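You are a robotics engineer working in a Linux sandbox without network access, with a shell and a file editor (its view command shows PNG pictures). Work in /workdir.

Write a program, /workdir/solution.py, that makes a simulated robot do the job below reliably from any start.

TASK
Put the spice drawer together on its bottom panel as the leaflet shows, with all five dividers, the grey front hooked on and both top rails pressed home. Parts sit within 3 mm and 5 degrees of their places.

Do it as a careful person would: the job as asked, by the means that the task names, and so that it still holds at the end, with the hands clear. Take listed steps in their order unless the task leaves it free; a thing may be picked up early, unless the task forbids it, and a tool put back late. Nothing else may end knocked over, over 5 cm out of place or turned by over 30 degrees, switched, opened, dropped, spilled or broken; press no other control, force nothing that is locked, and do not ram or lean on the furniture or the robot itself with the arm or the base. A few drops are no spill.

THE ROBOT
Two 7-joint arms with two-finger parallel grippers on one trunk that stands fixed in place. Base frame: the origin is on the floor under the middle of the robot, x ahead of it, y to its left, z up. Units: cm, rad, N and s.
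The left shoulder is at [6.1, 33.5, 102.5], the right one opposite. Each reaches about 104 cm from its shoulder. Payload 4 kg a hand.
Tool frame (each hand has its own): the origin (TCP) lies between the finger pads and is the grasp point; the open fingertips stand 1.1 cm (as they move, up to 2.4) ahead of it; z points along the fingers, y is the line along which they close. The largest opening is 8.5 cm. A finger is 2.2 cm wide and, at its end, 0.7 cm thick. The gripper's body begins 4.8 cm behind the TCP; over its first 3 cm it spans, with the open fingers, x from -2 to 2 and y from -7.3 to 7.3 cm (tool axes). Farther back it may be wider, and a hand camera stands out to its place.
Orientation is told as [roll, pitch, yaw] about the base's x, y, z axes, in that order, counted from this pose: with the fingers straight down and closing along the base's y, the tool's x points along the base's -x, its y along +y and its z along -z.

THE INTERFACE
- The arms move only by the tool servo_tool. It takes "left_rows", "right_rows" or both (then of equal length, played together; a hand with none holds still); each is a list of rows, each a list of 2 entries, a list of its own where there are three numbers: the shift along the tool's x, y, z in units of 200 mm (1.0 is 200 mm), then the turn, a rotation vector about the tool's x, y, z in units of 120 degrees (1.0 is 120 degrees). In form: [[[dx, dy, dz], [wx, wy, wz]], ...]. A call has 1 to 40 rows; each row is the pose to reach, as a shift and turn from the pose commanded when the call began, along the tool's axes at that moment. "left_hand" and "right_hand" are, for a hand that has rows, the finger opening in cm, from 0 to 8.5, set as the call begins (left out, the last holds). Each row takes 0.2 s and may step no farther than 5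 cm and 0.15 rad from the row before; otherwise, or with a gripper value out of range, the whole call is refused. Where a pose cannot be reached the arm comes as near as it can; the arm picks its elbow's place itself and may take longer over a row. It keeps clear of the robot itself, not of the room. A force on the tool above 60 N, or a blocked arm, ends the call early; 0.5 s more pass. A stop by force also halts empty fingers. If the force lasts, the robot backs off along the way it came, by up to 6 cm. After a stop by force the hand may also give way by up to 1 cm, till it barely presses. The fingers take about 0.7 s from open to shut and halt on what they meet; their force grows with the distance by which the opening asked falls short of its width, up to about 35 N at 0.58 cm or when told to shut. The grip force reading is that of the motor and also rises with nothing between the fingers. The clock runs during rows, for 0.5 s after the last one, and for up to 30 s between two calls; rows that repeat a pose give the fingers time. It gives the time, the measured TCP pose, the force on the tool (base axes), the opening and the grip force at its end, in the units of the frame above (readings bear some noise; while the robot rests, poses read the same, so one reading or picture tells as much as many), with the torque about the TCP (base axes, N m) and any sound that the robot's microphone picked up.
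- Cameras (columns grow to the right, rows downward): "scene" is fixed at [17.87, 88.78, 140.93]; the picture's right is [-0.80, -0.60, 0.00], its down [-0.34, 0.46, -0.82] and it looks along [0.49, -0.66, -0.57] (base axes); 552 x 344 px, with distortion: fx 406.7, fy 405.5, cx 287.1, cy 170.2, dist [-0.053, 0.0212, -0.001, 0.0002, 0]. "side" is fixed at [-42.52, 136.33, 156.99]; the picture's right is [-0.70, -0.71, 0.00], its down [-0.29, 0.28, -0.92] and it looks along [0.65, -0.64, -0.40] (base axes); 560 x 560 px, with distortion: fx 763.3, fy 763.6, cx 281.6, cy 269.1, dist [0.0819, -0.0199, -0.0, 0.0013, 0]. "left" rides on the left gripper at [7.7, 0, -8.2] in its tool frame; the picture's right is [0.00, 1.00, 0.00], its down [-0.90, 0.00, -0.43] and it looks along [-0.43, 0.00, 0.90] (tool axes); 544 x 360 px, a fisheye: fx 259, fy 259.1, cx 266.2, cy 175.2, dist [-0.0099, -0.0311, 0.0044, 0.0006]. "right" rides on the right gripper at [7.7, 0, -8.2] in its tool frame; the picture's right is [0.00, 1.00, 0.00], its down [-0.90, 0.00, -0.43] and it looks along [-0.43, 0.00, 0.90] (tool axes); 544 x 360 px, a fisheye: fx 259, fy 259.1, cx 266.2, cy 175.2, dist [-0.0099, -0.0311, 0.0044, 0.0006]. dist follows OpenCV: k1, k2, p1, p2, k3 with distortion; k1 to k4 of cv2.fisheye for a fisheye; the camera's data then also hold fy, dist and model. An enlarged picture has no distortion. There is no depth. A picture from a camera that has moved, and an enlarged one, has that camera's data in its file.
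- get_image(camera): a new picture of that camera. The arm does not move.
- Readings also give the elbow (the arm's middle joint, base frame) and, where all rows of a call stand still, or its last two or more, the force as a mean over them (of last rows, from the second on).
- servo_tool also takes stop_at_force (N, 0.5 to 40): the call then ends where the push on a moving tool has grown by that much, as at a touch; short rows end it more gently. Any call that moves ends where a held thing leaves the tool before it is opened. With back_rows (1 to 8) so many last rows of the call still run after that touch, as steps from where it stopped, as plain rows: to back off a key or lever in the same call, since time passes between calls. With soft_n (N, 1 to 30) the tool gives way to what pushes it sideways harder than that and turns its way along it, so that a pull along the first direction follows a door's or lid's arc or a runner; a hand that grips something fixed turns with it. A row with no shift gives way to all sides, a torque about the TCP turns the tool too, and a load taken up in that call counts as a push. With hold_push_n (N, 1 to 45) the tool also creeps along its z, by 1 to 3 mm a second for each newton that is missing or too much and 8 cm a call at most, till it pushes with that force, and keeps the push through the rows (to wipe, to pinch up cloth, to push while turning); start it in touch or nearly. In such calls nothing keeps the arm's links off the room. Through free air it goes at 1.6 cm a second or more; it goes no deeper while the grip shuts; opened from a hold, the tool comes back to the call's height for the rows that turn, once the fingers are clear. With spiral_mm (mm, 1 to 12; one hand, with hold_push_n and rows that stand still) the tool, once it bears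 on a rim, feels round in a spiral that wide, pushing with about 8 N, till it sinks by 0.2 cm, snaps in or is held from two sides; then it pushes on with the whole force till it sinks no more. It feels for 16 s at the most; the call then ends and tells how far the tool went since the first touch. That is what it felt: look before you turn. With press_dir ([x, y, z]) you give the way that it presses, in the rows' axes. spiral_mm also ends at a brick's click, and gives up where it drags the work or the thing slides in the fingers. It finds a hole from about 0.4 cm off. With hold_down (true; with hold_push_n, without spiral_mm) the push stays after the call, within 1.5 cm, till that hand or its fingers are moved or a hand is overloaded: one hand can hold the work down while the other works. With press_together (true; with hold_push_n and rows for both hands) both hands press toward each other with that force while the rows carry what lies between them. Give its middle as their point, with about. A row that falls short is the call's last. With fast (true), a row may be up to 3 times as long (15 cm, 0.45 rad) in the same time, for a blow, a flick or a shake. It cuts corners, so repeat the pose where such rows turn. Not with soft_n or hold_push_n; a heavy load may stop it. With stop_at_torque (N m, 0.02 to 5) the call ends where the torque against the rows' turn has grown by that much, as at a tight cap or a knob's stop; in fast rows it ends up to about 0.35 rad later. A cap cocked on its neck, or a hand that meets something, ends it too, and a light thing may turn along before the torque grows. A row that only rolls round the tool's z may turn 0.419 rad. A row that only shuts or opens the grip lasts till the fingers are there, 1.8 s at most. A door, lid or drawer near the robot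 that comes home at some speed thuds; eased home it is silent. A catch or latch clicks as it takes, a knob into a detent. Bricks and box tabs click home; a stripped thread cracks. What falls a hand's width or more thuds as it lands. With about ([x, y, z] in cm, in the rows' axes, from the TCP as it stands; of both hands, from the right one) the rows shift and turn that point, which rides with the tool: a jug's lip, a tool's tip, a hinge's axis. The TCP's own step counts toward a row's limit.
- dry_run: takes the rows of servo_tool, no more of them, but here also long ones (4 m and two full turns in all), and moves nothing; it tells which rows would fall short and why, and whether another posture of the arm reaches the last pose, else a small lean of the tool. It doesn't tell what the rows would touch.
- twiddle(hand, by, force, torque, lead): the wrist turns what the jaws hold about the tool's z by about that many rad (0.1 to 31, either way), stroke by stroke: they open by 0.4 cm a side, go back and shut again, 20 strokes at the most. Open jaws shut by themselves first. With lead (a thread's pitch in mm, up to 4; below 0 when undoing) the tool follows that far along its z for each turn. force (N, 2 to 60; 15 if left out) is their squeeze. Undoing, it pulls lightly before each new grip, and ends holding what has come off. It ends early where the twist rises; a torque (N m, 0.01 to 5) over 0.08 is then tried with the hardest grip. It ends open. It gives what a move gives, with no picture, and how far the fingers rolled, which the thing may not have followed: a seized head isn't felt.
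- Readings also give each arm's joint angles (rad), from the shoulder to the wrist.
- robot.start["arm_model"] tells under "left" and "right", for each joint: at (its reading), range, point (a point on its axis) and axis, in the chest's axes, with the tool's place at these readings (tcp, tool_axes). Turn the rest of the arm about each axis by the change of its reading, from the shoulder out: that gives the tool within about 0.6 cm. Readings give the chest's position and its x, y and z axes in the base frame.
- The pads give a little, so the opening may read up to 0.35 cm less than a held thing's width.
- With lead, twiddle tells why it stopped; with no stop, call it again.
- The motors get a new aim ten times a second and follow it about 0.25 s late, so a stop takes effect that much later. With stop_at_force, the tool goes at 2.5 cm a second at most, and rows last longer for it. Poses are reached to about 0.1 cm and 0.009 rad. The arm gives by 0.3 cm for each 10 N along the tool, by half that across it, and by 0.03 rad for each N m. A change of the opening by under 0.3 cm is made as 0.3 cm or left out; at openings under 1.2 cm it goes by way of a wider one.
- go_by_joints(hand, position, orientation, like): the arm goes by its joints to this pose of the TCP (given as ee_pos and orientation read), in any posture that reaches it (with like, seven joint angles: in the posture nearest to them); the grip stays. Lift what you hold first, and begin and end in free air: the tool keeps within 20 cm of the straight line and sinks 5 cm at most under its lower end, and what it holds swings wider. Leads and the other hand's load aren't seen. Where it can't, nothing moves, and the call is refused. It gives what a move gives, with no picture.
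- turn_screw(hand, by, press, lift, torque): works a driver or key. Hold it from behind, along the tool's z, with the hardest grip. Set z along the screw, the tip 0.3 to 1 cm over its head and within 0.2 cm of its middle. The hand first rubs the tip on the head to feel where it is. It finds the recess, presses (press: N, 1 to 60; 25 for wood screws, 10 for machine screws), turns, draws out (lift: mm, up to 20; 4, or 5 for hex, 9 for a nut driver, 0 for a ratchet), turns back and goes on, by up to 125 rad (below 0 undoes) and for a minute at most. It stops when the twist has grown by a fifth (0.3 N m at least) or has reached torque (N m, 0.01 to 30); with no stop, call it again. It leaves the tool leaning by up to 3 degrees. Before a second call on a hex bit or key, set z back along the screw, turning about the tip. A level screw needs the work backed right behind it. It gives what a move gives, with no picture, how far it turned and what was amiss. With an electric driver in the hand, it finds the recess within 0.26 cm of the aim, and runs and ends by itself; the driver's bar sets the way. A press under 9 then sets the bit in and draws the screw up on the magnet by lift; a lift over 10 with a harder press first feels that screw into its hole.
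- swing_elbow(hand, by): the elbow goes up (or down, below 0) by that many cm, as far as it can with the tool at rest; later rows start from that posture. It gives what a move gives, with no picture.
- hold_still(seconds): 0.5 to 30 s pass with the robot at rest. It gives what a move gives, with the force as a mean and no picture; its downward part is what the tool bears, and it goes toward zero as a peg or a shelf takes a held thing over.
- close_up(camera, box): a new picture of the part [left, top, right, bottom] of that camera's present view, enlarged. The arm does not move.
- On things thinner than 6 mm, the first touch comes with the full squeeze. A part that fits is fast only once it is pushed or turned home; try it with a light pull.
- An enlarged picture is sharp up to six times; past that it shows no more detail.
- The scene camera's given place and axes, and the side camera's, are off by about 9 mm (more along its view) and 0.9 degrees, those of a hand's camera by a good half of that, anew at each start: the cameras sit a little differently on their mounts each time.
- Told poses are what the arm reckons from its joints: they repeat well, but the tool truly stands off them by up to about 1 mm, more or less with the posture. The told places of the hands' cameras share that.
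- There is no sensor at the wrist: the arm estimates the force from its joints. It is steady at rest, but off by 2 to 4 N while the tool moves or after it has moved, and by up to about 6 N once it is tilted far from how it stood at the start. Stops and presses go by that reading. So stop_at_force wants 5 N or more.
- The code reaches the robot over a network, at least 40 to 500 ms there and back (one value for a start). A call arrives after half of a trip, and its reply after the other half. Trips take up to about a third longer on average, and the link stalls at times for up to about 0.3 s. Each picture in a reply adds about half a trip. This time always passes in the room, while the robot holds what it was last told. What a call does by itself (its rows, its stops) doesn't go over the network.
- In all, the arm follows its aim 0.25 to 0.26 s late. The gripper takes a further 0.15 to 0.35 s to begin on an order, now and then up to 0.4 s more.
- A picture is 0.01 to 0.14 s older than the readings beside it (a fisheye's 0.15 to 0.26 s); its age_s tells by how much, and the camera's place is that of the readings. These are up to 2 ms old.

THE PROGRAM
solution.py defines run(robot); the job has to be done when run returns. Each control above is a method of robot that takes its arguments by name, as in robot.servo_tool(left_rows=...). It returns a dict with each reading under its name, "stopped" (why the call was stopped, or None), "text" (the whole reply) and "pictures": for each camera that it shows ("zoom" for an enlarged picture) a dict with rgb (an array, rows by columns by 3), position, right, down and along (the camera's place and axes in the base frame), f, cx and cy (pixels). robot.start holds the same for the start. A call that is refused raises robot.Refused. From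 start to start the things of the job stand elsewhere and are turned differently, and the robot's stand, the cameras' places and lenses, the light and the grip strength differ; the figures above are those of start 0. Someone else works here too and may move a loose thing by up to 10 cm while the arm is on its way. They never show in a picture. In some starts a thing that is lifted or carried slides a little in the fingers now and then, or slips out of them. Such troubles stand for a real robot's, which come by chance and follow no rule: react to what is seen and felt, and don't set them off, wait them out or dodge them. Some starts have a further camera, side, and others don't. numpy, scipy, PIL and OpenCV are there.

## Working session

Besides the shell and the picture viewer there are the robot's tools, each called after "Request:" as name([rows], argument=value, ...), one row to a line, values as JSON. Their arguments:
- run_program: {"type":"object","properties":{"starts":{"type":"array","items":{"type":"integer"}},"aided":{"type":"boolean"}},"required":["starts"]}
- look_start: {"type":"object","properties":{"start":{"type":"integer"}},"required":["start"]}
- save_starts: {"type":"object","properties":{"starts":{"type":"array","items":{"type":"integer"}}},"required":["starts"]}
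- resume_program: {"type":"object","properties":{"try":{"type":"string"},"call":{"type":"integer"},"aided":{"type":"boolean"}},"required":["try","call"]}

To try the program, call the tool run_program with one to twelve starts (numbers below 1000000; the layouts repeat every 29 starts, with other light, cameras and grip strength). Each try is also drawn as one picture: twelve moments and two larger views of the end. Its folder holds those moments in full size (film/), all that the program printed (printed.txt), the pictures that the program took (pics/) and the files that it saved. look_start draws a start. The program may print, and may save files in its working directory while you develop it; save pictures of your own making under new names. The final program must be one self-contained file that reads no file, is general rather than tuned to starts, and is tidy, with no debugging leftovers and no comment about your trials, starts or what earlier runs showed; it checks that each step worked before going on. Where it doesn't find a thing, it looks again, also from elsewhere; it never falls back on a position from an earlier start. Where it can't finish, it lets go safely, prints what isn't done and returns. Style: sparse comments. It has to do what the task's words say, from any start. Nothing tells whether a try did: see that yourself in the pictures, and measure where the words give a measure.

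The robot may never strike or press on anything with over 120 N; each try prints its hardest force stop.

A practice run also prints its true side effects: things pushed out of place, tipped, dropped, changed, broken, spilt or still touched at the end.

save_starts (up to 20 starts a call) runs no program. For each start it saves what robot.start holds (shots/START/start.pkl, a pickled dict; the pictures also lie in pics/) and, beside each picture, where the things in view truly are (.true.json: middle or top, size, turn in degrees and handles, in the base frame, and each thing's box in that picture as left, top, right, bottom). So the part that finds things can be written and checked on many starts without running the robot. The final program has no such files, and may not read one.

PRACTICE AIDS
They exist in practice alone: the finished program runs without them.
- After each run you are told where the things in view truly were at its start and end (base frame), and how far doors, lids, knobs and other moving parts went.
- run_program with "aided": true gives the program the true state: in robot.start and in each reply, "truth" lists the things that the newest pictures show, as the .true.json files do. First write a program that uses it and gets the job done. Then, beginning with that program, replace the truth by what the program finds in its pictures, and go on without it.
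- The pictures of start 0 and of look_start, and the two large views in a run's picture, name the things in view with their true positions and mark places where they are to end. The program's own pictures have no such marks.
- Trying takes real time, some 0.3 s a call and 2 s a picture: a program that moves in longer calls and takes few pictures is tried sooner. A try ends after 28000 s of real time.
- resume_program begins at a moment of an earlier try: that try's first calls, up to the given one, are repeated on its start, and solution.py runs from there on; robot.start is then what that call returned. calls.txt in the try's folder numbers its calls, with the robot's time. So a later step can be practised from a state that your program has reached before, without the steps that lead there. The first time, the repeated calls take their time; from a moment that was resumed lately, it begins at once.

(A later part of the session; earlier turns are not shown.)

Request:
resume_program(try="021_start107", call=208, aided=true)

```text
start 107: the program ran to its end; ended at 787 s after 274 calls; force stops 0; side effects: dr long0 is still touched; picture: runs/022_start107/film.png
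truly, at the start (base frame, cm): drawer bottom middle [58.9, 8.2, 75.2], turned -90.0 degrees; drawer side middle [58.5, 39.6, 78.0], turned -90.0 degrees; drawer end middle [58.5, 35.3, 77.6], turned 90.0 degrees; dark divider middle [58.9, -12.1, 77.3], turned -92.0 degrees; drawer side middle [58.5, 30.9, 78.0], turned 90.0 degrees; drawer end middle [58.5, 26.6, 77.6], turned -90.0 degrees; dark divider middle [58.7, -19.5, 77.3], turned -92.0 degrees; light divider middle [59.0, -8.4, 77.3], turned -92.0 degrees; light divider middle [58.8, -15.8, 77.3], turned -92.0 degrees; light divider middle [58.5, -23.2, 77.3], turned -92.0 degrees; grey shaker front middle [58.1, 53.1, 78.4], turned -90.0 degrees; walnut top rail middle [53.4, -27.6, 74.6], turned -90.0 degrees; walnut top rail middle [69.5, -36.3, 74.6], turned 85.0 degrees; divider rack middle [58.8, -15.8, 75.1], turned -92.0 degrees; maple clamping caul middle [60.2, -73.3, 90.4], turned 89.0 degrees; board rack middle [58.5, 33.1, 75.1], turned -90.0 degrees
truly, at the end (base frame, cm): drawer bottom middle [59.0, 8.1, 75.2], turned -90.0 degrees; drawer side middle [59.0, 19.5, 78.4], turned -90.0 degrees; drawer end middle [48.1, 8.2, 78.0], turned 0.0 degrees; dark divider middle [59.0, 4.5, 83.9], turned -90.0 degrees; drawer side middle [59.0, -3.2, 78.4], turned 90.0 degrees; drawer end middle [69.9, 8.1, 78.0], turned 180.0 degrees; dark divider middle [59.0, 11.7, 77.7], turned -90.0 degrees; light divider middle [59.0, -8.4, 77.3], turned -92.0 degrees; light divider middle [58.8, -15.8, 77.3], turned -92.0 degrees; light divider middle [58.5, -23.2, 77.3], turned -92.0 degrees; grey shaker front middle [58.1, 53.1, 78.4], turned -90.0 degrees; walnut top rail middle [53.4, -27.6, 74.6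], turned -90.0 degrees; walnut top rail middle [69.5, -36.3, 74.6], turned 85.0 degrees; divider rack middle [58.8, -15.8, 75.1], turned -92.0 degrees; drawer leaflet middle [87.0, 2.8, 87.3], turned -85.0 degrees; board rack middle [58.5, 33.1, 75.1], turned -90.0 degrees
replay: end of log
w0 at  -0.9   0.1  -0.1 z 5.50 ->  -0.8  -0.4  -0.5 z 4.93 4.98 IN p-1 d-0 drawer [-0.2 -0.1  0.6]
w1.2 at   0.0   0.2   0.3 z 5.83 ->  -0.4  -1.0  -0.5 z 4.98 5.01 IN p1 d0 drawer [-0.1 -0.2  0.4]
w0 at  -0.6   0.6   0.4 z 5.51 ->  -0.2  -0.4   0.4 z 5.01 4.89 IN p0 d-0 drawer [-0.1  0.1  1.7]
w1.2 at  -0.1   0.0  -0.2 z 5.95 ->  -0.5  -0.2  -0.0 z 5.06 4.95 IN p2 d-0 drawer [-0.1  0.1  0.9]
w0 at   0.2  -0.7   0.1 z 5.52 ->  -0.3  -0.4   0.2 z 4.99 4.96 IN p3 d-0 drawer [-0.1  0.3  0.6]
w0 at  -0.4  -0.5  -0.5 z 5.49 ->  -0.7   0.1   0.3 z 4.94 4.93 IN p2 d0 drawer [0.  0.  0.7]
w1.2 at   0.2  -0.3  -0.1 z 5.83 ->  -0.2  -0.7  -0.4 z 4.97 4.96 IN p4 d-0 drawer [-0.1 -0.1  0.6]
w0 at  -0.6   0.8  -0.5 z 5.49 ->  -1.2   0.2   0.1 z 4.95 4.96 IN p3 d-0 drawer [-0.2  0.1  1.1]
w0 at  -0.9  -1.0   0.5 z 5.48 ->  -0.7  -0.5   0.2 z 5.03 4.95 IN p5 d-0 drawer [-0.1  0.3  0.9]
w0 at  -1.2   0.1   0.8 z 5.53 ->  -1.0  -0.2   0.6 z 4.92 4.87 IN p4 d0 drawer [-0.1 -0.1  0.5]
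w0 at  -1.1  -0.1  -0.9 z 5.48 ->  -1.1  -0.6  -1.0 z 5.12 5.21 IN p-0 d2 drawer [ 0.8 -0.2  1.4]
w0 at  -1.4  -0.4  -0.3 z 5.53 ->  -1.2   0.0  -0.1 z 4.98 4.96 IN p1 d0 drawer [ 0.2 -0.1  2.1]
w1.2 at  -0.3   1.1  -0.4 z 5.88 ->  -0.5   0.5  -0.1 z 5.00 4.99 IN p2 d0 drawer [-0.1  0.3  0.6]
w1.2 at  -0.0   0.0   1.3 z 5.82 ->  -0.4  -0.0   0.8 z 4.89 4.92 IN p2 d-0 drawer [-0.2  0.3  0.6]
w1.2 at  -0.2  -0.8   0.0 z 5.85 ->  -1.0  -0.1   0.0 z 4.97 4.99 IN p3 d0 drawer [-0.4  0.3  0. ]
w0 at   0.4  -0.2   0.0 z 5.51 ->  -0.0  -0.2   0.2 z 4.96 4.96 IN p3 d0 drawer [-0.2  0.   1.7]
w0 at  -0.7   1.4   0.0 z 5.54 ->  -1.2   0.3   0.2 z 5.00 4.96 IN p3 d0 drawer [-0.3 -0.2  1.6]
w0 at  -0.5  -2.2  -0.4 z 5.57 ->  -0.9  -0.8   0.3 z 5.02 4.89 IN p5 d0 drawer [-0.   0.3  1.8]
w0 at  -1.9  -0.6  -0.4 z 5.49 ->  -2.1   0.1  -0.0 z 4.66 5.52 -- p-33 d-0 drawer [-0.2  0.   0.5]
```

```bash
cd /workdir && wc -l src/*.py && cat dev/build.sh && cat src/a_geom.py src/b_parts.py
```

```text
  113 src/a_geom.py
   63 src/b_parts.py
  187 src/c_vision.py
  246 src/d_arms.py
  101 src/e_find.py
  128 src/f_plan.py
  503 src/g_job.py
 1341 total
#!/bin/bash
# usage: build.sh extra files...
cd /workdir
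cat src/[a-z]_*.py "$@" > solution.py
python3 -c "import ast;ast.parse(open('solution.py').read())" && wc -l solution.py
"""Assembles the spice drawer. Units: cm, rad, N."""
import collections
import contextlib
import copy
import functools
import itertools
import math

import cv2
import numpy as np
from scipy.spatial.transform import Rotation

HANDS = ("left", "right")
DOWN = np.diag([-1.0, 1.0, -1.0])


def pose(p=(0, 0, 0), rotvec=(0, 0, 0)):
    T = np.eye(4)
    T[:3, :3] = cv2.Rodrigues(np.array(rotvec, float))[0]
    T[:3, 3] = p
    return T


def frame(p, R):
    T = pose(p)
    T[:3, :3] = R
    return T


def flat(x, y, z, yaw=0.0):
    return pose((x, y, z), (0, 0, yaw))


def inv(T):
    return frame(-T[:3, :3].T @ T[:3, 3], T[:3, :3].T)


def twist(T):
    return np.r_[T[:3, 3], Rotation.from_matrix(T[:3, :3]).as_rotvec()]


def apply(T, P):
    return np.asarray(P, float) @ T[:3, :3].T + T[:3, 3]


def raised(T, dz):
    return pose((0, 0, dz)) @ T


def yaw_of(T):
    return math.atan2(T[1, 0], T[0, 0])


def unit(v):
    v = np.asarray(v, float)
    return v / np.maximum(np.linalg.norm(v, axis=-1, keepdims=True), 1e-9)


def span(x, y, z):
    return [[min(x), min(y), min(z)], [max(x), max(y), max(z)]]


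class Shape:
    """A union of boxes, with points along its outer edges. Trim hides what lies behind it but gives no edges."""

    def __init__(self, boxes, trim=(), step=0.7):
        solid = np.array(boxes, float).reshape(-1, 2, 3)
        self.boxes = np.array(list(boxes) + list(trim), float)
        self.lo, self.hi = self.boxes[:, 0].min(0), self.boxes[:, 1].max(0)
        rows = []
        for a in range(3):
            b, c = (a + 1) % 3, (a + 2) % 3
            cuts = np.unique(solid[:, :, a].round(4))
            for u, v in sorted({(p[i, b], p[j, c]) for p in solid for i in (0, 1) for j in (0, 1)}):
                probe = np.zeros((len(cuts) - 1, 4, 3))
                probe[..., a] = (cuts[1:] + cuts[:-1])[:, None] / 2
                probe[..., b] = u + np.array([-1, -1, 1, 1]) * 0.005
                probe[..., c] = v + np.array([-1, 1, -1, 1]) * 0.005
                filled = ((probe[..., None, :] > solid[:, 0]) & (probe[..., None, :] < solid[:, 1])).all(-1).any(-1)
                corner = np.where(filled.sum(1) == 1, filled.argmax(1), -1)
                for k, run in itertools.groupby(range(len(corner)), lambda i: corner[i]):
                    run = list(run)
                    start, length = cuts[run[0]], cuts[run[-1] + 1] - cuts[run[0]]
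                    if k < 0 or length < 0.3:
                        continue
                    n = max(2 if length > 0.5 else 1, round(length / step))
                    for i in range(n):
                        row = np.zeros((4, 3))
                        row[0, [a, b, c]] = start + 0.06 + (length - 0.12) * (i + 0.5) / n, u, v
                        row[1, a] = (length - 0.12) / n
                        row[2, b] = 1 if k < 2 else -1
                        row[3, c] = 1 if k % 2 == 0 else -1
                        rows.append(row)
        rows = np.array(rows).reshape(-1, 4, 3)
        self.points, self.along, self.normals = rows[:, 0], rows[:, 1], rows[:, 2:]

    def hits(self, origin, points):
        """Which of the sight lines from origin to the points pass through the shape."""
        with np.errstate(divide="ignore", invalid="ignore"):
            k = 1 / (points - origin + 1e-12)

        def through(boxes, k):
            t0, t1 = (boxes[:, 0] - origin) * k[:, None], (boxes[:, 1] - origin) * k[:, None]
            near, far = np.minimum(t0, t1).max(-1), np.maximum(t0, t1).min(-1)
            return ((near < far) & (far > 0) & (near < 1)).any(1)

        hit = through(np.array([[self.lo, self.hi]]), k)
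        hit[hit] = through(self.boxes, k[hit])
        return hit

    def distance(self, points):
        gap = np.maximum(self.boxes[:, 0] - points[:, None], points[:, None] - self.boxes[:, 1])
        return (np.linalg.norm(np.maximum(gap, 0), axis=-1) + np.minimum(gap.max(-1), 0)).min(1)


# Each part's axes: x along it, z up, origin in the middle of its underside. Grooves and hooks face +y.
SIGNS = (-1, 1)
PANEL_TOP, WALL = 1.2, 5.6
SIDE_Y, END_X, FRONT_X = 11.35, 10.9, 13.45
DARK_Y, LIGHT_X = (-3.6, 3.6), (-5.4, 0.0, 5.4)
PEG_X, HOOK_X = 8.125, 7.2
GROOVE = 0.4


def around(centre, half):
    return centre - half, centre + half


def between(length, cuts):
    ends = [-length / 2] + [c + s * w / 2 for c, w in sorted(cuts) for s in SIGNS] + [length / 2]
    return list(zip(ends[::2], ends[1::2]))


def grooved(length, thick, grooves):
    t = thick / 2
    return [span(around(0, length / 2), (-t, t - GROOVE), (0, WALL))] + [
        span(x, (t - GROOVE, t), (0, WALL)) for x in between(length, grooves)]


def slotted(length, slots, whole, cut):
    return [span(around(0, length / 2), (-0.3, 0.3), whole)] + [
        span(x, (-0.3, 0.3), cut) for x in between(length, [(c, 0.7) for c in slots])]


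SHAPES = {
    "panel": Shape([span((-12.5, 12.5), (-12, 12), (0, PANEL_TOP))] + [
        span(around(a * PEG_X, 1.09), around(b * SIDE_Y, 0.28), (PANEL_TOP, 2.36)) for a in SIGNS for b in SIGNS]),
    "side": Shape(grooved(24.96, 1.3, [(x, 0.7) for x in LIGHT_X] + [(s * END_X, 1.3) for s in SIGNS]),
                  [span(around(s * PEG_X, 0.3), (-0.3, 0.3), (WALL, 6.4)) for s in SIGNS]),
    "end": Shape(grooved(22.1, 1.2, [(y, 0.7) for y in DARK_Y])),
    "dark": Shape(slotted(21.3, LIGHT_X, (0, 2.45), (2.45, 5))),
    "light": Shape(slotted(22.1, DARK_Y, (2.55, 5), (0, 2.55))),
    "rail": Shape([span((-12.48, 12.48), (-0.64, 0.64), (0, 1.27))]),
    "front": Shape([span((-12.83, 12.83), (-0.89, 0.89), (0, 8.77))] + [
        box for s in SIGNS for box in (span(around(s * HOOK_X, 0.9), (0.89, 3.44), (6.55, 6.8)),
                                       span(around(s * HOOK_X, 0.9), (3.19, 3.44), (5.2, 6.55)))],
                   [span((-5.2, 5.2), (-3.1, -2.2), (3.9, 4.9))]),
}
HEIGHT = {"panel": PANEL_TOP, "side": WALL, "end": WALL, "dark": 5.0, "light": 5.0, "rail": 1.27, "front": 8.77}
THICK = {"panel": 24.0, "side": 1.3, "end": 1.2, "dark": 0.6, "light": 0.6, "rail": 1.3, "front": 1.8}


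def fingertip(opening):
    return 2.38 - 1.28 * (opening / 8.5) ** 2.2


def gripper_shape(opening, whole=False):
    w, tip = opening / 2, fingertip(opening)
    boxes = [span((-3.9, 3.9), (-4.4, 4.4), (-15, -6.6))]
    for s in SIGNS:
        boxes += [span((-1.2, 1.2), (s * w, s * (w + 0.9)), (tip - 2, tip)),
                  span((-1.2, 1.2), (s * w, s * (w + 1.5)), (tip - 4.2, tip - 2)),
                  span((-2, 2), (s * w, s * max(w + 3.1, 4.8)), (-8, tip - 4.2))]
    if whole:
        boxes += [span((3.9, 10.5), (-3, 3), (-13, -7)), span((-4.7, 4.7), (-4.7, 4.7), (-36, -15))]
    return Shape([], boxes)
```

```bash
cd /workdir && cat src/d_arms.py
```

```text
# Limits for the distance from shoulder to wrist.
MAX_STRETCH, EASY_STRETCH, MIN_STRETCH = 72.3, 69.0, 33.0


class Trouble(Exception):
    pass


class Slipped(Trouble):
    """The held part has slid in the fingers, or out of them."""


class Missing(Trouble):
    """A loose part is not where it was seen."""


class Kinematics:
    def __init__(self, model, chest):
        self.rest, self.limits = np.array(model["at"]), np.array(model["range"])
        self.points, self.axes = apply(chest, model["point"]), unit(model["axis"]) @ chest[:3, :3].T
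        self.tool = chest @ frame(model["tcp"], Rotation.from_matrix(np.array(model["tool_axes"]).T).as_matrix())
        self.skew = np.array([np.cross(np.eye(3), a) for a in self.axes])
        self.skew2 = self.skew @ self.skew
        self.shoulder = np.r_[self.points[0, :2], self.points[1, 2]]
        self.wrist = apply(inv(self.tool), self.points[5])

    def forward(self, q):
        """The tool's pose, and each joint's point and axis."""
        d = (q - self.rest)[:, None, None]
        turns = np.eye(3) + np.sin(d) * self.skew + (1 - np.cos(d)) * self.skew2
        R, t, points, axes = np.eye(3), np.zeros(3), np.empty((7, 3)), np.empty((7, 3))
        for i in range(7):
            points[i], axes[i] = R @ self.points[i] + t, R @ self.axes[i]
            R = R @ turns[i]
            t = points[i] - R @ self.points[i]
        return frame(t, R) @ self.tool, points, axes

    def skeleton(self, q):
        """Points along the arm, from the shoulder to the hand's camera."""
        tool, points, _ = self.forward(q)
        joints = [self.shoulder, points[3], points[5], tool[:3, 3], apply(tool, (8, 0, -9))]
        return np.concatenate([np.linspace(a, b, 6) for a, b in zip(joints, joints[1:])])

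    def stretch(self, T):
        return np.linalg.norm(apply(T, self.wrist) - self.shoulder)

    def solve(self, T, q, settle=0, margin=0.15):
        """Joint angles for T near q, or None. The first settle steps also bring the elbow up."""
        for k in range(settle + 25):
            now, points, axes = self.forward(q)
            error = np.r_[(T[:3, 3] - now[:3, 3]) / 30, cv2.Rodrigues(T[:3, :3] @ now[:3, :3].T)[0].ravel()]
            if k >= settle and np.linalg.norm(error) < 1e-3:
                return q
            J = np.r_[np.cross(axes, now[:3, 3] - points).T / 30, axes.T]
            back = J.T @ np.linalg.inv(J @ J.T + 1e-3 * np.eye(6))
            step = back @ error
            if k < settle:
                step[2] -= 0.7 * q[2]
                step -= back @ (J @ step - error)
            q = np.clip(q + step * min(1, 0.5 / (np.abs(step).max() + 1e-9)),
                        self.limits[:, 0] + margin, self.limits[:, 1] - margin)
        return None

    def posture(self, T):
        """Elbow-up joint angles for T, or None."""
        if not MIN_STRETCH - 3 < self.stretch(T) < MAX_STRETCH:
            return None
        way = apply(T, self.wrist) - self.shoulder
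        q = np.array([math.atan2(way[1], way[0]) * np.sign(self.axes[0, 2]), 0.7, 0, 1.3, 0, 0.9, 0])
        spin = inv(self.forward(q)[0]) @ T
        turn = math.atan2(spin[1, 0] - spin[0, 1], spin[0, 0] + spin[1, 1]) * (self.axes[6] @ self.tool[:3, 2])
        for wrist in (turn, turn - math.copysign(2 * math.pi, turn)):
            q[6] = np.clip(wrist, -2.8, 2.8)
            found = self.solve(T, q, settle=10)
            if found is not None:
                return found
        return None


def blend(A, B, t):
    d = twist(inv(A) @ B)
    return A @ pose(t * d[:3], t * d[3:])


def densify(start, poses, pace, turn=0.13):
    rows = []
    for T in poses:
        d = twist(inv(start) @ T)
        n = max(1, math.ceil(max(np.linalg.norm(d[:3]) / pace, np.linalg.norm(d[3:]) / turn)))
        rows += [blend(start, T, k / n) for k in range(1, n + 1)]
        start = T
    return rows


class Arm:
    def __init__(self, robot, hand, readings):
        self.robot, self.hand, self.readings = robot, hand, readings
        start = robot.start
        chest = frame(start["chest position"], np.array(start["chest axes"]).T)
        self.kin = Kinematics(start["arm_model"][hand], chest)
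        self.lens = View(start["pictures"][hand], [])
        self.told_mount = inv(frame(self.T[:3, 3], self.kin.tool[:3, :3])) @ camera_pose(start["pictures"][hand])
        self.mount = Node(self.told_mount, (0.5, 0.5, 0.5, 0.01, 0.01, 0.01))
        self.aim = self.T
        self.other, self.calibrated, self.load, self.snaps = None, False, None, 0

    def read(self, name):
        return np.array(self.readings[f"{self.hand}_{name}"], float)

    @property
    def T(self):
        return frame(self.read("ee_pos"), Rotation.from_euler("xyz", self.read("orientation")).as_matrix() @ DOWN)

    @property
    def q(self):
        return self.read("joint angles")

    @property
    def hold(self):
        """The held part's pose in the tool's axes."""
        return self.load.chain[1].T

    @property
    def opening(self):
        return float(self.read("grip_width"))

    def note(self, reply):
        self.readings.update(reply)
        self.snaps += any(line.startswith("heard") and "snap" in line for line in reply["text"].splitlines())
        if self.load and self.opening < THICK[self.load.kind] - 0.35:
            part, self.load, self.aim = self.load, None, self.T
            raise Slipped(f"the {part.kind} slipped out of the {self.hand} hand")
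        return reply

    def play(self, rows, grip=None, **options):
        """Plays poses as servo rows. Returns why the arm stopped or fell short, or None."""
        while rows:
            steps = [twist(inv(self.aim) @ T) for T in rows[:40]]
            n = next((i for i, d in enumerate(steps) if np.linalg.norm(d[3:]) > 2.8), len(steps))
            call = {self.hand + "_rows": [[list(d[:3] / 20), list(d[3:] * 1.5 / math.pi)] for d in steps[:n]]}
            if grip is not None:
                call[self.hand + "_hand"], grip = float(grip), None
            reply = self.note(self.robot.servo_tool(**call, **options))
            self.aim, rows = rows[n - 1], rows[n:]
            short = [line for line in reply["text"].splitlines() if line.startswith(self.hand + " hand")]
            if reply["stopped"] or short or "hold_push_n" in options:
                self.aim = self.T
            if reply["stopped"] or short:
                return reply["stopped"] or short[0]
        return None

    def move(self, *poses, grip=None, pace=4.0, **options):
        return self.play(densify(self.aim, poses, pace), grip, **options)

    def go(self, *poses, grip=None, pace=4.0):
        """Moves through free air, and makes sure that the tool got there."""
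        for _ in range(3):
            why = self.move(*poses, grip=grip, pace=pace)
            miss = twist(inv(self.T) @ poses[-1])
            shift, turn = np.linalg.norm(miss[:3]), np.linalg.norm(miss[3:])
            if shift < 0.12 and turn < 0.012:
                self.aim = blend(self.aim, self.T, 0.15)
                return
            if why and (shift > 2 or turn > 0.1) and (len(poses) > 1 or "left the tool" not in why):
                break
            self.aim, poses = self.T, poses[-1:]
        if shift > 0.3 or turn > 0.03:
            raise Trouble(f"the {self.hand} arm did not arrive ({why})")

    def grip(self, opening):
        self.play([self.aim] * 5, opening)

    def jump(self, T):
        """Goes to T by the joints, into the usual posture. Returns whether the robot took that."""
        q, angles = self.kin.posture(T), Rotation.from_matrix(T[:3, :3] @ DOWN).as_euler("xyz")
        try:
            self.note(self.robot.go_by_joints(hand=self.hand, position=T[:3, 3].tolist(), orientation=angles.tolist(),
                                              **({} if q is None else {"like": q.tolist()})))
        except self.robot.Refused:
            return False
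        self.aim = self.T
        return True

    def drawn_in(self, T, limit=EASY_STRETCH):
        """T, shifted level toward the shoulder or away from it until the arm reaches it with ease."""
        way = apply(T, self.kin.wrist) - self.kin.shoulder
        near, far = (math.sqrt(max(stretch**2 - way[2] ** 2, 400)) for stretch in (MIN_STRETCH, limit))
        return pose(np.r_[np.clip(np.linalg.norm(way[:2]), near, far) * unit(way[:2]) - way[:2], 0]) @ T

    def follows(self, rows):
        """The postures along the rows, if the arm can follow them from where it stands."""
        q, postures = self.q, []
        for T in rows:
            q = self.kin.solve(T, q, settle=1, margin=0.08)
            if q is None:
                return None
            postures.append(q)
        return postures

    def swing(self, A, B, long_way, lead):
        """Poses from A to B. The tool turns about the vertical one way or the other, ahead of its shift by lead."""
        spin = B[:3, :3] @ A[:3, :3].T
        yaw = math.atan2(spin[1, 0] - spin[0, 1], spin[0, 0] + spin[1, 1])
        yaw -= math.copysign(2 * math.pi, yaw) * long_way
        unturned = frame(B[:3, 3], flat(0, 0, 0, -yaw)[:3, :3] @ B[:3, :3])
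        poses = []
        for t in np.linspace(0, 1, 3 + int(abs(yaw) / 0.4 + np.linalg.norm(B[:3, 3] - A[:3, 3]) / 12))[1:]:
            T = blend(A, unturned, t - lead * t * (1 - t))
            turn = flat(0, 0, 0, yaw * (t + lead * t * (1 - t)))
            poses.append(self.drawn_in(frame(T[:3, 3], turn[:3, :3] @ T[:3, :3])))
        return poses

    def travel(self, before, after, grip=None):
        """Goes through the poses before, across in free air, and through the poses after."""
        A = before[-1] if before else self.aim
        goal, routes = self.kin.posture(after[-1]), []
        for long_way, lead in itertools.product((False, True), (0, 1, -1)):
            poses = list(before) + self.swing(A, after[0], long_way, lead) + list(after)
            postures = self.follows(densify(self.aim, poses, 8, 0.3))
            if postures and (goal is None or np.abs(postures[-1] - goal).max() < 1.5):
                return self.go(*poses, grip=grip)
            routes += [poses] * bool(postures)
        if not (routes and self.load):
            rise = 12 if self.load else 5
            self.go(*before, self.drawn_in(raised(A, rise)), grip=grip)
            if self.jump(self.drawn_in(raised(after[0], rise))):
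                return self.go(*after)
        if not routes:
            raise Trouble(f"the {self.hand} arm finds no way there")
        self.go(*routes[0], grip=grip)

    def look(self, points=None, sigma=(0,) * 6):
        """A view from the hand's camera: the whole picture, or an enlargement of the part that holds the points."""
        if points is None:
            picture = self.robot.get_image(camera=self.hand)["pictures"][self.hand]
        else:
            uv = self.lens.pixels(apply(inv(self.T @ self.mount.T), points))
            low = np.clip(uv.min(0) - 6, 0, self.lens.size - 50)
            high = np.clip(uv.max(0) + 6, low + 50, self.lens.size)
            picture = self.robot.close_up(camera=self.hand, box=[int(v) for v in (*low, *high)])["pictures"]["zoom"]
        tool = Node(camera_pose(picture) @ inv(self.told_mount), sigma)
        return View(picture, [tool, self.mount], [
            Body(gripper_shape(self.opening), [tool]),
            Body(gripper_shape(self.other.opening, whole=True), [Node(self.other.T)])])
```

```bash
cd /workdir && cat src/f_plan.py
```

```text
QUARTER = math.pi / 2
# Places on the panel, in the order of the leaflet. The front takes either of its two.
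SEATS = {
    "side": [flat(0, s * SIDE_Y, PANEL_TOP, (1 + s) * QUARTER) for s in SIGNS],
    "end": [flat(s * END_X, 0, PANEL_TOP, s * QUARTER) for s in SIGNS],
    "dark": [flat(0, y, PANEL_TOP) for y in DARK_Y],
    "light": [flat(x, 0, PANEL_TOP, QUARTER) for x in LIGHT_X],
    "front": [flat(s * FRONT_X, 0, 0.25, s * QUARTER) for s in SIGNS],
    "rail": [flat(0, s * SIDE_Y, PANEL_TOP + WALL) for s in SIGNS],
}
COUNT = {"side": 2, "end": 2, "dark": 2, "light": 3, "front": 1, "rail": 2}
# How far above its seat a part first meets the others, and which of them guide it.
ENTRY = {"side": 1.2, "end": 5.6, "dark": 5.6, "light": 5.6, "front": 1.4, "rail": 0.8}
GUIDE = {"side": None, "end": "side", "dark": "end", "light": "side", "front": "end", "rail": "side"}
RACKED, RACK_FLOOR, RACK_TOP = ("side", "end", "dark", "light"), 0.8, 2.2
RACK = Shape([], [span((-12.5, 12.5), (-1.9, 1.9), (0, RACK_TOP))])

Move = collections.namedtuple("Move", "cost arm part goal grasp")


def hand_pose(p, heading, tilt):
    """The fingers point down and, by tilt, toward the heading; the camera rides on that side."""
    c, s = math.cos(tilt), math.sin(tilt)
    return flat(*p, heading) @ frame((0, 0, 0), np.array([[c, 0, s], [0, -1, 0], [s, 0, -c]]))


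@functools.cache
def grasps(arm, kind):
    """Costs and tool poses of the grasps on a part's upper edge. The camera should see the part's far end."""
    costs, poses = [], []
    for s, tilt, ahead in itertools.product(SIGNS, (0.4, 0.55, 0.7, 0.85), (0,) if kind == "light" else (-2.5, 0, 2.5)):
        z = HEIGHT[kind] + 0.7 * (kind == "front")
        if kind == "rail":
            z = 0.2 + fingertip(THICK[kind]) * math.cos(tilt) + 1.1 * math.sin(tilt)
        G = hand_pose((s * (ahead - 1.3 * math.sin(tilt)), 0, z), (1 - s) * QUARTER, tilt)
        row = arm.lens.pixels(apply(inv(G @ arm.told_mount), (s * SHAPES[kind].hi[0], 0, HEIGHT[kind])))[1]
        costs.append(10 * (tilt - 0.6) ** 2 + 0.3 * abs(ahead) + np.clip((14 - row) / 6, 0, 5))
        poses.append(G)
    return np.array(costs), np.array(poses)


def strain(arm, T, rise):
    """What it costs the arm to work between each of the poses T and a pose above it."""
    way = T[:, :3, :3] @ arm.kin.wrist + T[:, :3, 3] - arm.kin.shoulder
    low, high = np.linalg.norm(way, axis=1), np.linalg.norm(way + (0, 0, rise), axis=1)
    stretch = np.maximum(low, high)
    turn = np.arccos(np.clip((unit(T[:, :2, 0]) * unit(way[:, :2])).sum(1), -1, 1))
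    cost = np.maximum(stretch - 64, 0) ** 2 / 30 + np.maximum(stretch - 69.5, 0) ** 2 + np.maximum(turn - 1.5, 0) ** 2
    return np.where((stretch > MAX_STRETCH) | (low < MIN_STRETCH), np.inf, cost)


def moves(arms, part, goal):
    """For each arm and each way round that the part fits: the arm, the goal, and the costs and poses of the grasps."""
    for arm in arms:
        costs, G = grasps(arm, part.kind)
        costs = costs + strain(arm, part.T @ G, 4) / 3
        for bad in part.bad_grasps:
            costs = costs + 2 * (np.abs(G - bad)[:, :3, :3].max((1, 2)) < 0.05)
        for turn in (0, math.pi) if part.kind in ("dark", "light", "rail") else (0,):
            turned = goal @ flat(0, 0, 0, turn)
            yield arm, turned, costs + strain(arm, turned @ G, ENTRY[part.kind] + 0.6), G


def best_move(arms, part, goal):
    """The easiest way for one arm to take the part and set it at the goal, or None."""
    options = [Move(cost, arm, part, turned, G) for arm, turned, costs, poses in moves(arms, part, goal)
               for cost, G in zip(costs, poses) if cost < math.inf]
    for move in sorted(options, key=lambda m: m.cost)[:30]:
        poses = [part.T, raised(part.T, 4), move.goal, raised(move.goal, ENTRY[part.kind] + 0.6)]
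        if all(move.arm.kin.posture(T @ move.grasp) is not None for T in poses):
            return move
    return None


def share_out(arms, parts, goals):
    """Moves that take the parts to the goals, as many as can be and the hardest first."""
    table = [[best_move(arms, part, goal) for goal in goals] for part in parts]
    plans = [[table[i][j] for i, j in zip(some, order) if table[i][j]]
             for some in itertools.combinations(range(len(parts)), min(len(parts), len(goals)))
             for order in itertools.permutations(range(len(goals)), len(some))]
    return sorted(min(plans, key=lambda plan: (-len(plan), sum(m.cost for m in plan))), key=lambda m: -m.cost)


def watch_pose(arm, q, shape, T, bench):
    """Where the other hand's camera sees a part at T from the side, clear of this arm in posture q; or None."""
    free, busy, points = arm.other, arm.kin.skeleton(q), apply(T, shape.points[::2])
    hand, fingers = Body(gripper_shape(1, whole=True), [Node(arm.kin.forward(q)[0])]), gripper_shape(8.5)
    options = []
    for angle, distance, height, turn in itertools.product(
            np.arange(-0.25, 1.3, 0.25), (27, 34, 42), (bench + 17, bench + 26), (0, QUARTER, -QUARTER)):
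        heading = (angle - QUARTER) * np.sign(free.kin.shoulder[1])
        lean = math.atan(distance / (height + 7 - T[2, 3])) - (0.55 if turn else 0.1)
        W = flat(*T[:2, 3], height, heading) @ pose((-distance, 0, 0), (0, -lean, 0)) @ hand_pose((0, 0, 0), turn, 0.25)
        if MIN_STRETCH + 2 < free.kin.stretch(W) < EASY_STRETCH:
            view = View(free.lens.picture, [Node(W), free.mount], [hand, Body(fingers, [Node(W)])])
            broadside = min(abs(unit(view.T[:3, 3] - T[:3, 3]) @ T[:3, 1]), 0.6)
            options.append((view.sees(points, border=20).mean() + broadside - distance / 200 - abs(yaw_of(W)) / 12, W))
    for _, W in sorted(options, key=lambda o: -o[0]):
        posture = free.kin.posture(W)
        if posture is not None and np.linalg.norm(free.kin.skeleton(posture)[:, None] - busy, axis=-1).min() > 19:
            return W
    return None


def room(shape, T, obstacles):
    """The least gap between the lower edges of a shape at T and the obstacles."""
    P = apply(T, shape.points[shape.points[:, 2] < 0.1][::2] + (0, 0, 1))
    return min([b.shape.distance(apply(inv(b.T), P)).min() for b in obstacles], default=9.0)


def working_place(arms, T, parts, seats, obstacles):
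    """Where to slide the panel so that the parts can be brought to their seats and the front has room."""

    def effort(kind, goal):
        costs = [c.min() for part in parts if part.kind == kind for _, _, c, _ in moves(arms, part, goal)]
        crowding = max(1.2 - room(SHAPES[kind], goal, obstacles), 0) if kind == "front" else 0
        return min(costs + [30]) + 12 * crowding if costs else 0

    def cost(shift):
        there = pose(shift) @ T
        gaps = [room(SHAPES["panel"], pose(t * np.array(shift)) @ T, obstacles) for t in (0, 0.33, 0.67, 1)]
        work = sum((min if kind == "front" else max)(effort(kind, there @ seat) for seat in free)
                   for kind, free in seats.items() if free)
        return work + 15 * max(min(1.2, gaps[0]) - min(gaps), 0) + 0.7 * np.linalg.norm(shift) + any(shift)

    return pose(min(itertools.product(range(0, -15, -1), range(-5, 6), (0,)), key=cost)) @ T
```

```bash
cd /workdir && sed -n 1,270p src/g_job.py
```

```text
BENCH = 74.0
# Kinds that stand together, and where to look first for them, counted sideways from the panel.
GROUPS = {("dark", "light"): -25, ("side", "end"): 28, ("front",): 48, ("rail",): -38}
# Shifts tried after a part has landed on a rim: along it, and across it at the end that was caught.
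NUDGES = [(0, 0), (0, 0), (0, 0.08), (0, -0.08), (0.1, 0), (-0.1, 0), (0, 0.15), (0, -0.15), (0.2, 0), (-0.2, 0)]
TIPS = [(-11, 0, 0), (11, 0, 0)]
# The point of the tool about which a held part turns when one of its ends is caught.
PADS = np.array([0, 0, 2.0])


def group_of(kind):
    return next(kinds for kinds in GROUPS if kind in kinds)


class Job:
    def __init__(self, robot):
        readings = dict(robot.start)
        self.arms = [Arm(robot, hand, readings) for hand in HANDS]
        self.arms[0].other, self.arms[1].other = self.arms[::-1]
        self.base = Node(flat(65, 20, BENCH))
        self.panel = Body(SHAPES["panel"], [self.base], "panel")
        self.loose, self.placed, self.racks = [], [], []
        self.centre = self.base.T[:2, 3]
        self.random = np.random.default_rng(0)

    @property
    def bench(self):
        return self.base.T[2, 3]

    @property
    def drawer(self):
        return [self.panel] + self.placed

    @property
    def scene(self):
        return self.drawer + self.loose

    def left_to_fit(self, kind):
        return COUNT[kind] - sum(b.kind == kind for b in self.placed)

    def unfound(self, kind):
        return self.left_to_fit(kind) - sum(b.kind == kind for b in self.loose)

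    def free_seats(self, kind):
        return [seat for seat in SEATS[kind] if self.left_to_fit(kind) and all(b.seat is not seat for b in self.placed)]

    def fly(self, arm, *poses, grip=None):
        """Goes to the poses by way of a level at which the hand and its load clear all parts."""
        level = self.bench + 15
        if arm.load:
            level = max(level, self.bench + 10.5 - arm.hold[:3, 3] @ poses[0][2, :3])
        up, over = (arm.drawn_in(raised(T, max(level - T[2, 3], 0)), 72) for T in (arm.aim, poses[0]))
        arm.travel([up], [over, *poses], grip)

    def park(self, arm):
        T = hand_pose((40, 45 * np.sign(arm.kin.shoulder[1]), self.bench + 32), 0, 0.3)
        if np.linalg.norm(arm.T[:3, 3] - T[:3, 3]) > 3:
            self.fly(arm, T)

    # Finding things

    def spots(self, first):
        """Points of the bench to look at: the given one, then others by their distance from it."""
        x, y = self.centre
        grid = [(x + dx, y + dy) for dx in (-8, 8, 22) for dy in range(-52, 70, 15) if y + dy > -42]
        return [tuple(first)] + sorted(grid, key=lambda p: np.hypot(1.5 * (p[0] - first[0]), p[1] - first[1]))

    def view_from(self, arm, T, sigma=(0,) * 6):
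        """A view from T, or from as near to it as the arm comes."""
        with contextlib.suppress(Trouble):
            self.fly(arm, arm.drawn_in(T), grip=8.5)
        return arm.look(sigma=sigma)

    def view_of(self, spot, arm=None):
        T = hand_pose((min(spot[0] - 8, self.centre[0] + 16), max(spot[1], -38), self.bench + 26), 0, 0.5)
        if arm is None:
            left, right = self.arms
            near_enough = left.kin.stretch(T) < max(EASY_STRETCH + 4, right.kin.stretch(T))
            arm = left if near_enough or not right.calibrated else right
        self.park(arm.other)
        return self.view_from(arm, T)

    def find_drawer(self):
        arm, before = self.arms[0], self.base.T
        for spot in self.spots(before[:2, 3])[:12]:
            view = self.view_of(spot, arm)
            if self.placed:
                kind = "rail" if self.left_to_fit("rail") < 2 else "side"
                found = standing([view], kind, self.bench + SEATS[kind][0][2, 3], [], 5)
                found = [b.T @ inv(seat) for _, b in found[:4] for seat in SEATS[kind]] + [before]
            else:
                found = [b.T for _, b in standing([view], "panel", self.bench, [], 3)[:1]]
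            fits = []
            for T, turn in itertools.product(found, (0, math.pi)):
                self.base.T = raised(T, (before - T)[2, 3] * arm.calibrated) @ flat(0, 0, 0, turn)
                if not self.placed or abs(yaw_of(inv(before) @ self.base.T)) < QUARTER:
                    fits.append((self.locate([view]), self.base.T))
            score, self.base.T = max(fits + [(0.78, before)], key=lambda f: f[0])
            if score > 0.78:
                return
        raise Trouble("the bottom panel was not found")

    def locate(self, views):
        """Fits the drawer to the views. Returns how well it fits."""
        scene = self.scene + [arm.load for arm in self.arms if arm.load]
        self.base.loosen((0.5, 0.5, 0.05, 0.001, 0.001, 0.03))
        fit(views, self.drawer, scene, widths=(0.4, 0.2, 0.1, 0.05, 0.035))
        self.base.T = flat(*self.base.T[:3, 3], yaw_of(self.base.T))
        return support(views, self.drawer, scene)

    def calibrate(self, arm):
        """Finds how the hand's camera sits on its mount, from views of the drawer from several sides."""
        for _ in range(3):
            self.park(arm.other)
            views, before = [], self.base.T
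            way = math.atan2(*(before[:3, 3] - arm.kin.shoulder)[1::-1])
            for heading, tilt, back in ((0, 0.45, 3), (1.2, 0.6, 5), (-1.2, 0.6, 5), (0, 0.8, 10)):
                T = flat(*before[:3, 3], way + heading) @ hand_pose((-back, 0, 15 + 5 * bool(self.placed)), 0, tilt)
                if arm.kin.stretch(T) > EASY_STRETCH + 6:
                    T = flat(*before[:3, 3], way + heading / 3) @ hand_pose((-back, 0, 22), 0, tilt + 0.25)
                views.append(self.view_from(arm, T, (0.02, 0.02, 0.02, 0.0005, 0.0005, 0.0005)))
            self.base.loosen((0.1, 0.1, 0.05, 0, 0, 0.01) if arm.other.calibrated else (1, 1, 1, 0, 0, 0.03))
            fit(views, self.drawer, self.scene, widths=(0.8, 0.4, 0.2, 0.1, 0.05, 0.035))
            if min(support([view], self.drawer, self.scene) for view in views) > 0.77:
                arm.mount.loosen((0,) * 6)
                arm.calibrated = True
                return
            arm.mount.T, self.base.T = arm.told_mount, before
            self.find_drawer()
        raise Trouble(f"the {arm.hand} camera could not be calibrated")

    def search(self, kinds, first=None):
        """Looks over the bench until all loose parts of these kinds are known."""
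        spots = self.spots(self.centre + (2, GROUPS[kinds]) if first is None else first)
        seen = []
        while any(self.unfound(kind) for kind in kinds):
            if not spots or len(seen) > 24:
                raise Trouble(f"a {' or '.join(k for k in kinds if self.unfound(k))} was not found")
            seen.append(spots.pop(0))
            view = self.view_of(seen[-1])
            floor = self.bench + RACK_FLOOR * (kinds[0] in RACKED)
            found = [f for kind in kinds if self.unfound(kind)
                     for f in standing([view], kind, floor, self.scene, COUNT[kind] + 3)]
            doubtful = []
            for score, body in sorted(found, key=lambda f: -f[0]):
                if not self.unfound(body.kind) or score < 0.6 or any(overlap(body, b) for b in self.scene):
                    continue
                off_centre = min(np.linalg.norm(body.T[:2, 3] - spot) for spot in seen) > 5
                if score > (0.9 if off_centre else 0.84):
                    self.loose.append(body)
                    if body.kind in RACKED:
                        self.racks.append(Body(RACK, [Node(raised(body.T, -RACK_FLOOR))]))
                elif off_centre:
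                    doubtful.append(body)
            spots[:0] = [tuple(b.T[:2, 3]) for b in doubtful if self.unfound(b.kind)][:1]

    def confirm(self, part, view):
        """Refines a loose part's place from close by, and makes sure that it stands as it was found."""
        node, start, fits = part.chain[0], part.T, []
        for turn in (0, math.pi) if part.kind in ("side", "end") else (0,):
            node.T = start @ flat(0, 0, 0, turn)
            node.loosen((0.5, 0.5, 0, 0, 0, 0.03))
            fit([view], [part], self.scene, widths=(0.3, 0.15, 0.07, 0.035))
            fits.append((support([view], [part], self.scene), node.T))
        score, node.T = max(fits, key=lambda f: f[0])
        if score < 0.78:
            raise Missing(f"the {part.kind} is not where it was")
        if score > fits[0][0]:
            raise Trouble(f"the {part.kind} faces the other way")

    def measure_hold(self, arm, views):
        """Finds how the held part lies in the fingers. Its own hand sees it edge-on, and so can't see it pitch."""
        part, node = arm.load, arm.load.chain[1]
        part.chain[0] = views[0].chain[0]
        alone, pivot, start, fits = len(views) == 1, apply(inv(node.T), PADS), node.T, []
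        for pitch, drop in itertools.product((0,) if alone else (0, -0.05, 0.05, -0.12, 0.12), (0, 0.5, 1, 1.5, -0.5)):
            node.T = start @ pose(pivot - (0, 0, drop), (0, pitch, 0)) @ pose(-pivot)
            node.loosen((0.03, 0.05, 0.3, 0.001, 0.002, 0.004) if alone else (0.2, 0.05, 0.3, 0.001, 0.03, 0.004))
            fit(views, [part], self.scene, widths=(0.3, 0.15, 0.07, 0.035))
            fits.append((support(views, [part], self.scene) + 0.04 * (not fits), node.T))
            if fits[-1][0] > 0.95:
                break
        score, T = max(fits, key=lambda f: f[0])
        node.T = T if score > 0.75 else start
        return score > 0.75

    def glance(self, arm):
        return self.measure_hold(arm, [arm.look()])

    def sight(self, arm, zoom=False):
        """Measures the held part and the drawer with both hands' cameras."""
        part, views, before = arm.load, [arm.look()], self.base.T
        part.chain[0] = views[0].chain[0]
        corners = itertools.product(*zip(part.shape.lo - (3, 2, 4), part.shape.hi + (3, 2, 1)))
        views.append(arm.other.look(apply(part.T, list(corners)), (0.2, 0.2, 0.2, 0.003, 0.003, 0.003)))
        if zoom:
            s, x = np.sign(inv(arm.hold)[0, 0]), part.shape.hi[0]
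            end = itertools.product((s * (x - 5), s * (x + 1.5)), (-2, 2), (-1, HEIGHT[part.kind]))
            views.append(arm.look(apply(part.T, list(end))))
            views[2].chain[0] = part.chain[0]
        if self.locate(views) < 0.72:
            self.base.T = before
            raise Trouble("the drawer is not where it was")
        views[1].chain[0].loosen((0,) * 6)
        return self.measure_hold(arm, views)

    def check_hold(self, arm, measured):
        moved = twist(pose(-PADS) @ arm.hold @ inv(arm.load.first_hold) @ pose(PADS))
        if not measured or np.linalg.norm(moved[:3]) > 0.6 or np.linalg.norm(moved[3:]) > 0.15:
            raise Slipped(f"the {arm.load.kind} slid in the fingers")

    # Moving things

    def make_room(self):
        """Slides the panel with the fingertips to where the arms reach all round it."""
        arm, seats = self.arms[0], {kind: self.free_seats(kind) for kind in SEATS}
        obstacles = self.racks + [b for b in self.loose if b.kind not in RACKED]
        goal = working_place(self.arms, self.base.T, self.loose, seats, obstacles)[:2, 3]
        for near_enough in (0.5, 1.2, 1.2):
            shift = np.r_[goal - self.base.T[:2, 3], 0]
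            if np.linalg.norm(shift) < near_enough:
                return
            self.park(arm.other)
            top = PANEL_TOP + HEIGHT["dark"] * (self.left_to_fit("dark") < 2) + fingertip(6.5)
            presses = [self.base.T @ hand_pose((0, 0, top), heading, 0) for heading in (0, math.pi)]
            T = arm.drawn_in(max(presses, key=lambda T: T[:2, 0] @ (T[:2, 3] - arm.kin.shoulder[:2])), 70)
            self.fly(arm, raised(T, 1), grip=6.5)
            arm.move(raised(T, -0.8), pace=0.3, stop_at_force=6)
            arm.move(*[arm.aim] * 5, pose(shift + 0.5 * unit(shift)) @ arm.aim, pace=0.5, hold_push_n=20)
            arm.move(raised(arm.aim, 1), pace=0.3)
            arm.go(frame(arm.T[:3, 3] + (0, 0, 2), T[:3, :3]))
            self.base.T = pose(shift) @ self.base.T
            self.find_drawer()

    def plan(self, kind):
        for last_try in (False, True):
            goals = [self.base.T @ seat for seat in self.free_seats(kind)]
            if kind == "front" and not last_try:
                goals = [goal for goal in goals if room(SHAPES[kind], goal, self.racks) > 0.4]
            plan = share_out(self.arms, [b for b in self.loose if b.kind == kind], goals)
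            if plan:
                return plan[0]
            self.make_room()
        raise Trouble(f"no arm can bring the {kind} to its place")

    def take(self, arm, part, G):
        """Grips a loose part, measures how it lies in the fingers and lifts it off."""
        kind, node = part.kind, part.chain[0]
        self.fly(arm, arm.drawn_in(raised(part.T @ G, 9), 71), grip=THICK[kind] + 1.8)
        self.confirm(part, arm.look())
        arm.go(raised(part.T @ G, 3.5))
        if arm.move(part.T @ G, stop_at_force=8, pace=0.5):
            raise Missing(f"the fingers met something on their way to the {kind}")
        arm.grip(0)
        view = arm.look()
        node.loosen((0.2, 0.2, 0.03, 0.005, 0.003, 0.02))
        fit([view], [part], self.scene)
        if abs(arm.opening - THICK[kind]) > 0.2 or support([view], [part], self.scene) < 0.75:
            raise Missing(f"the fingers did not close on the {kind}")
        self.loose.remove(part)
        arm.load, part.home, part.first_hold = part, node.T, inv(view.chain[0].T) @ node.T
        part.chain = [view.chain[0], Node(part.first_hold)]
        arm.go(raised(arm.aim, 2.5), pace=0.8)
        self.check_hold(arm, self.glance(arm))

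    def release(self, arm, kind):
        arm.load = None
        arm.play([arm.T] * 2)
```

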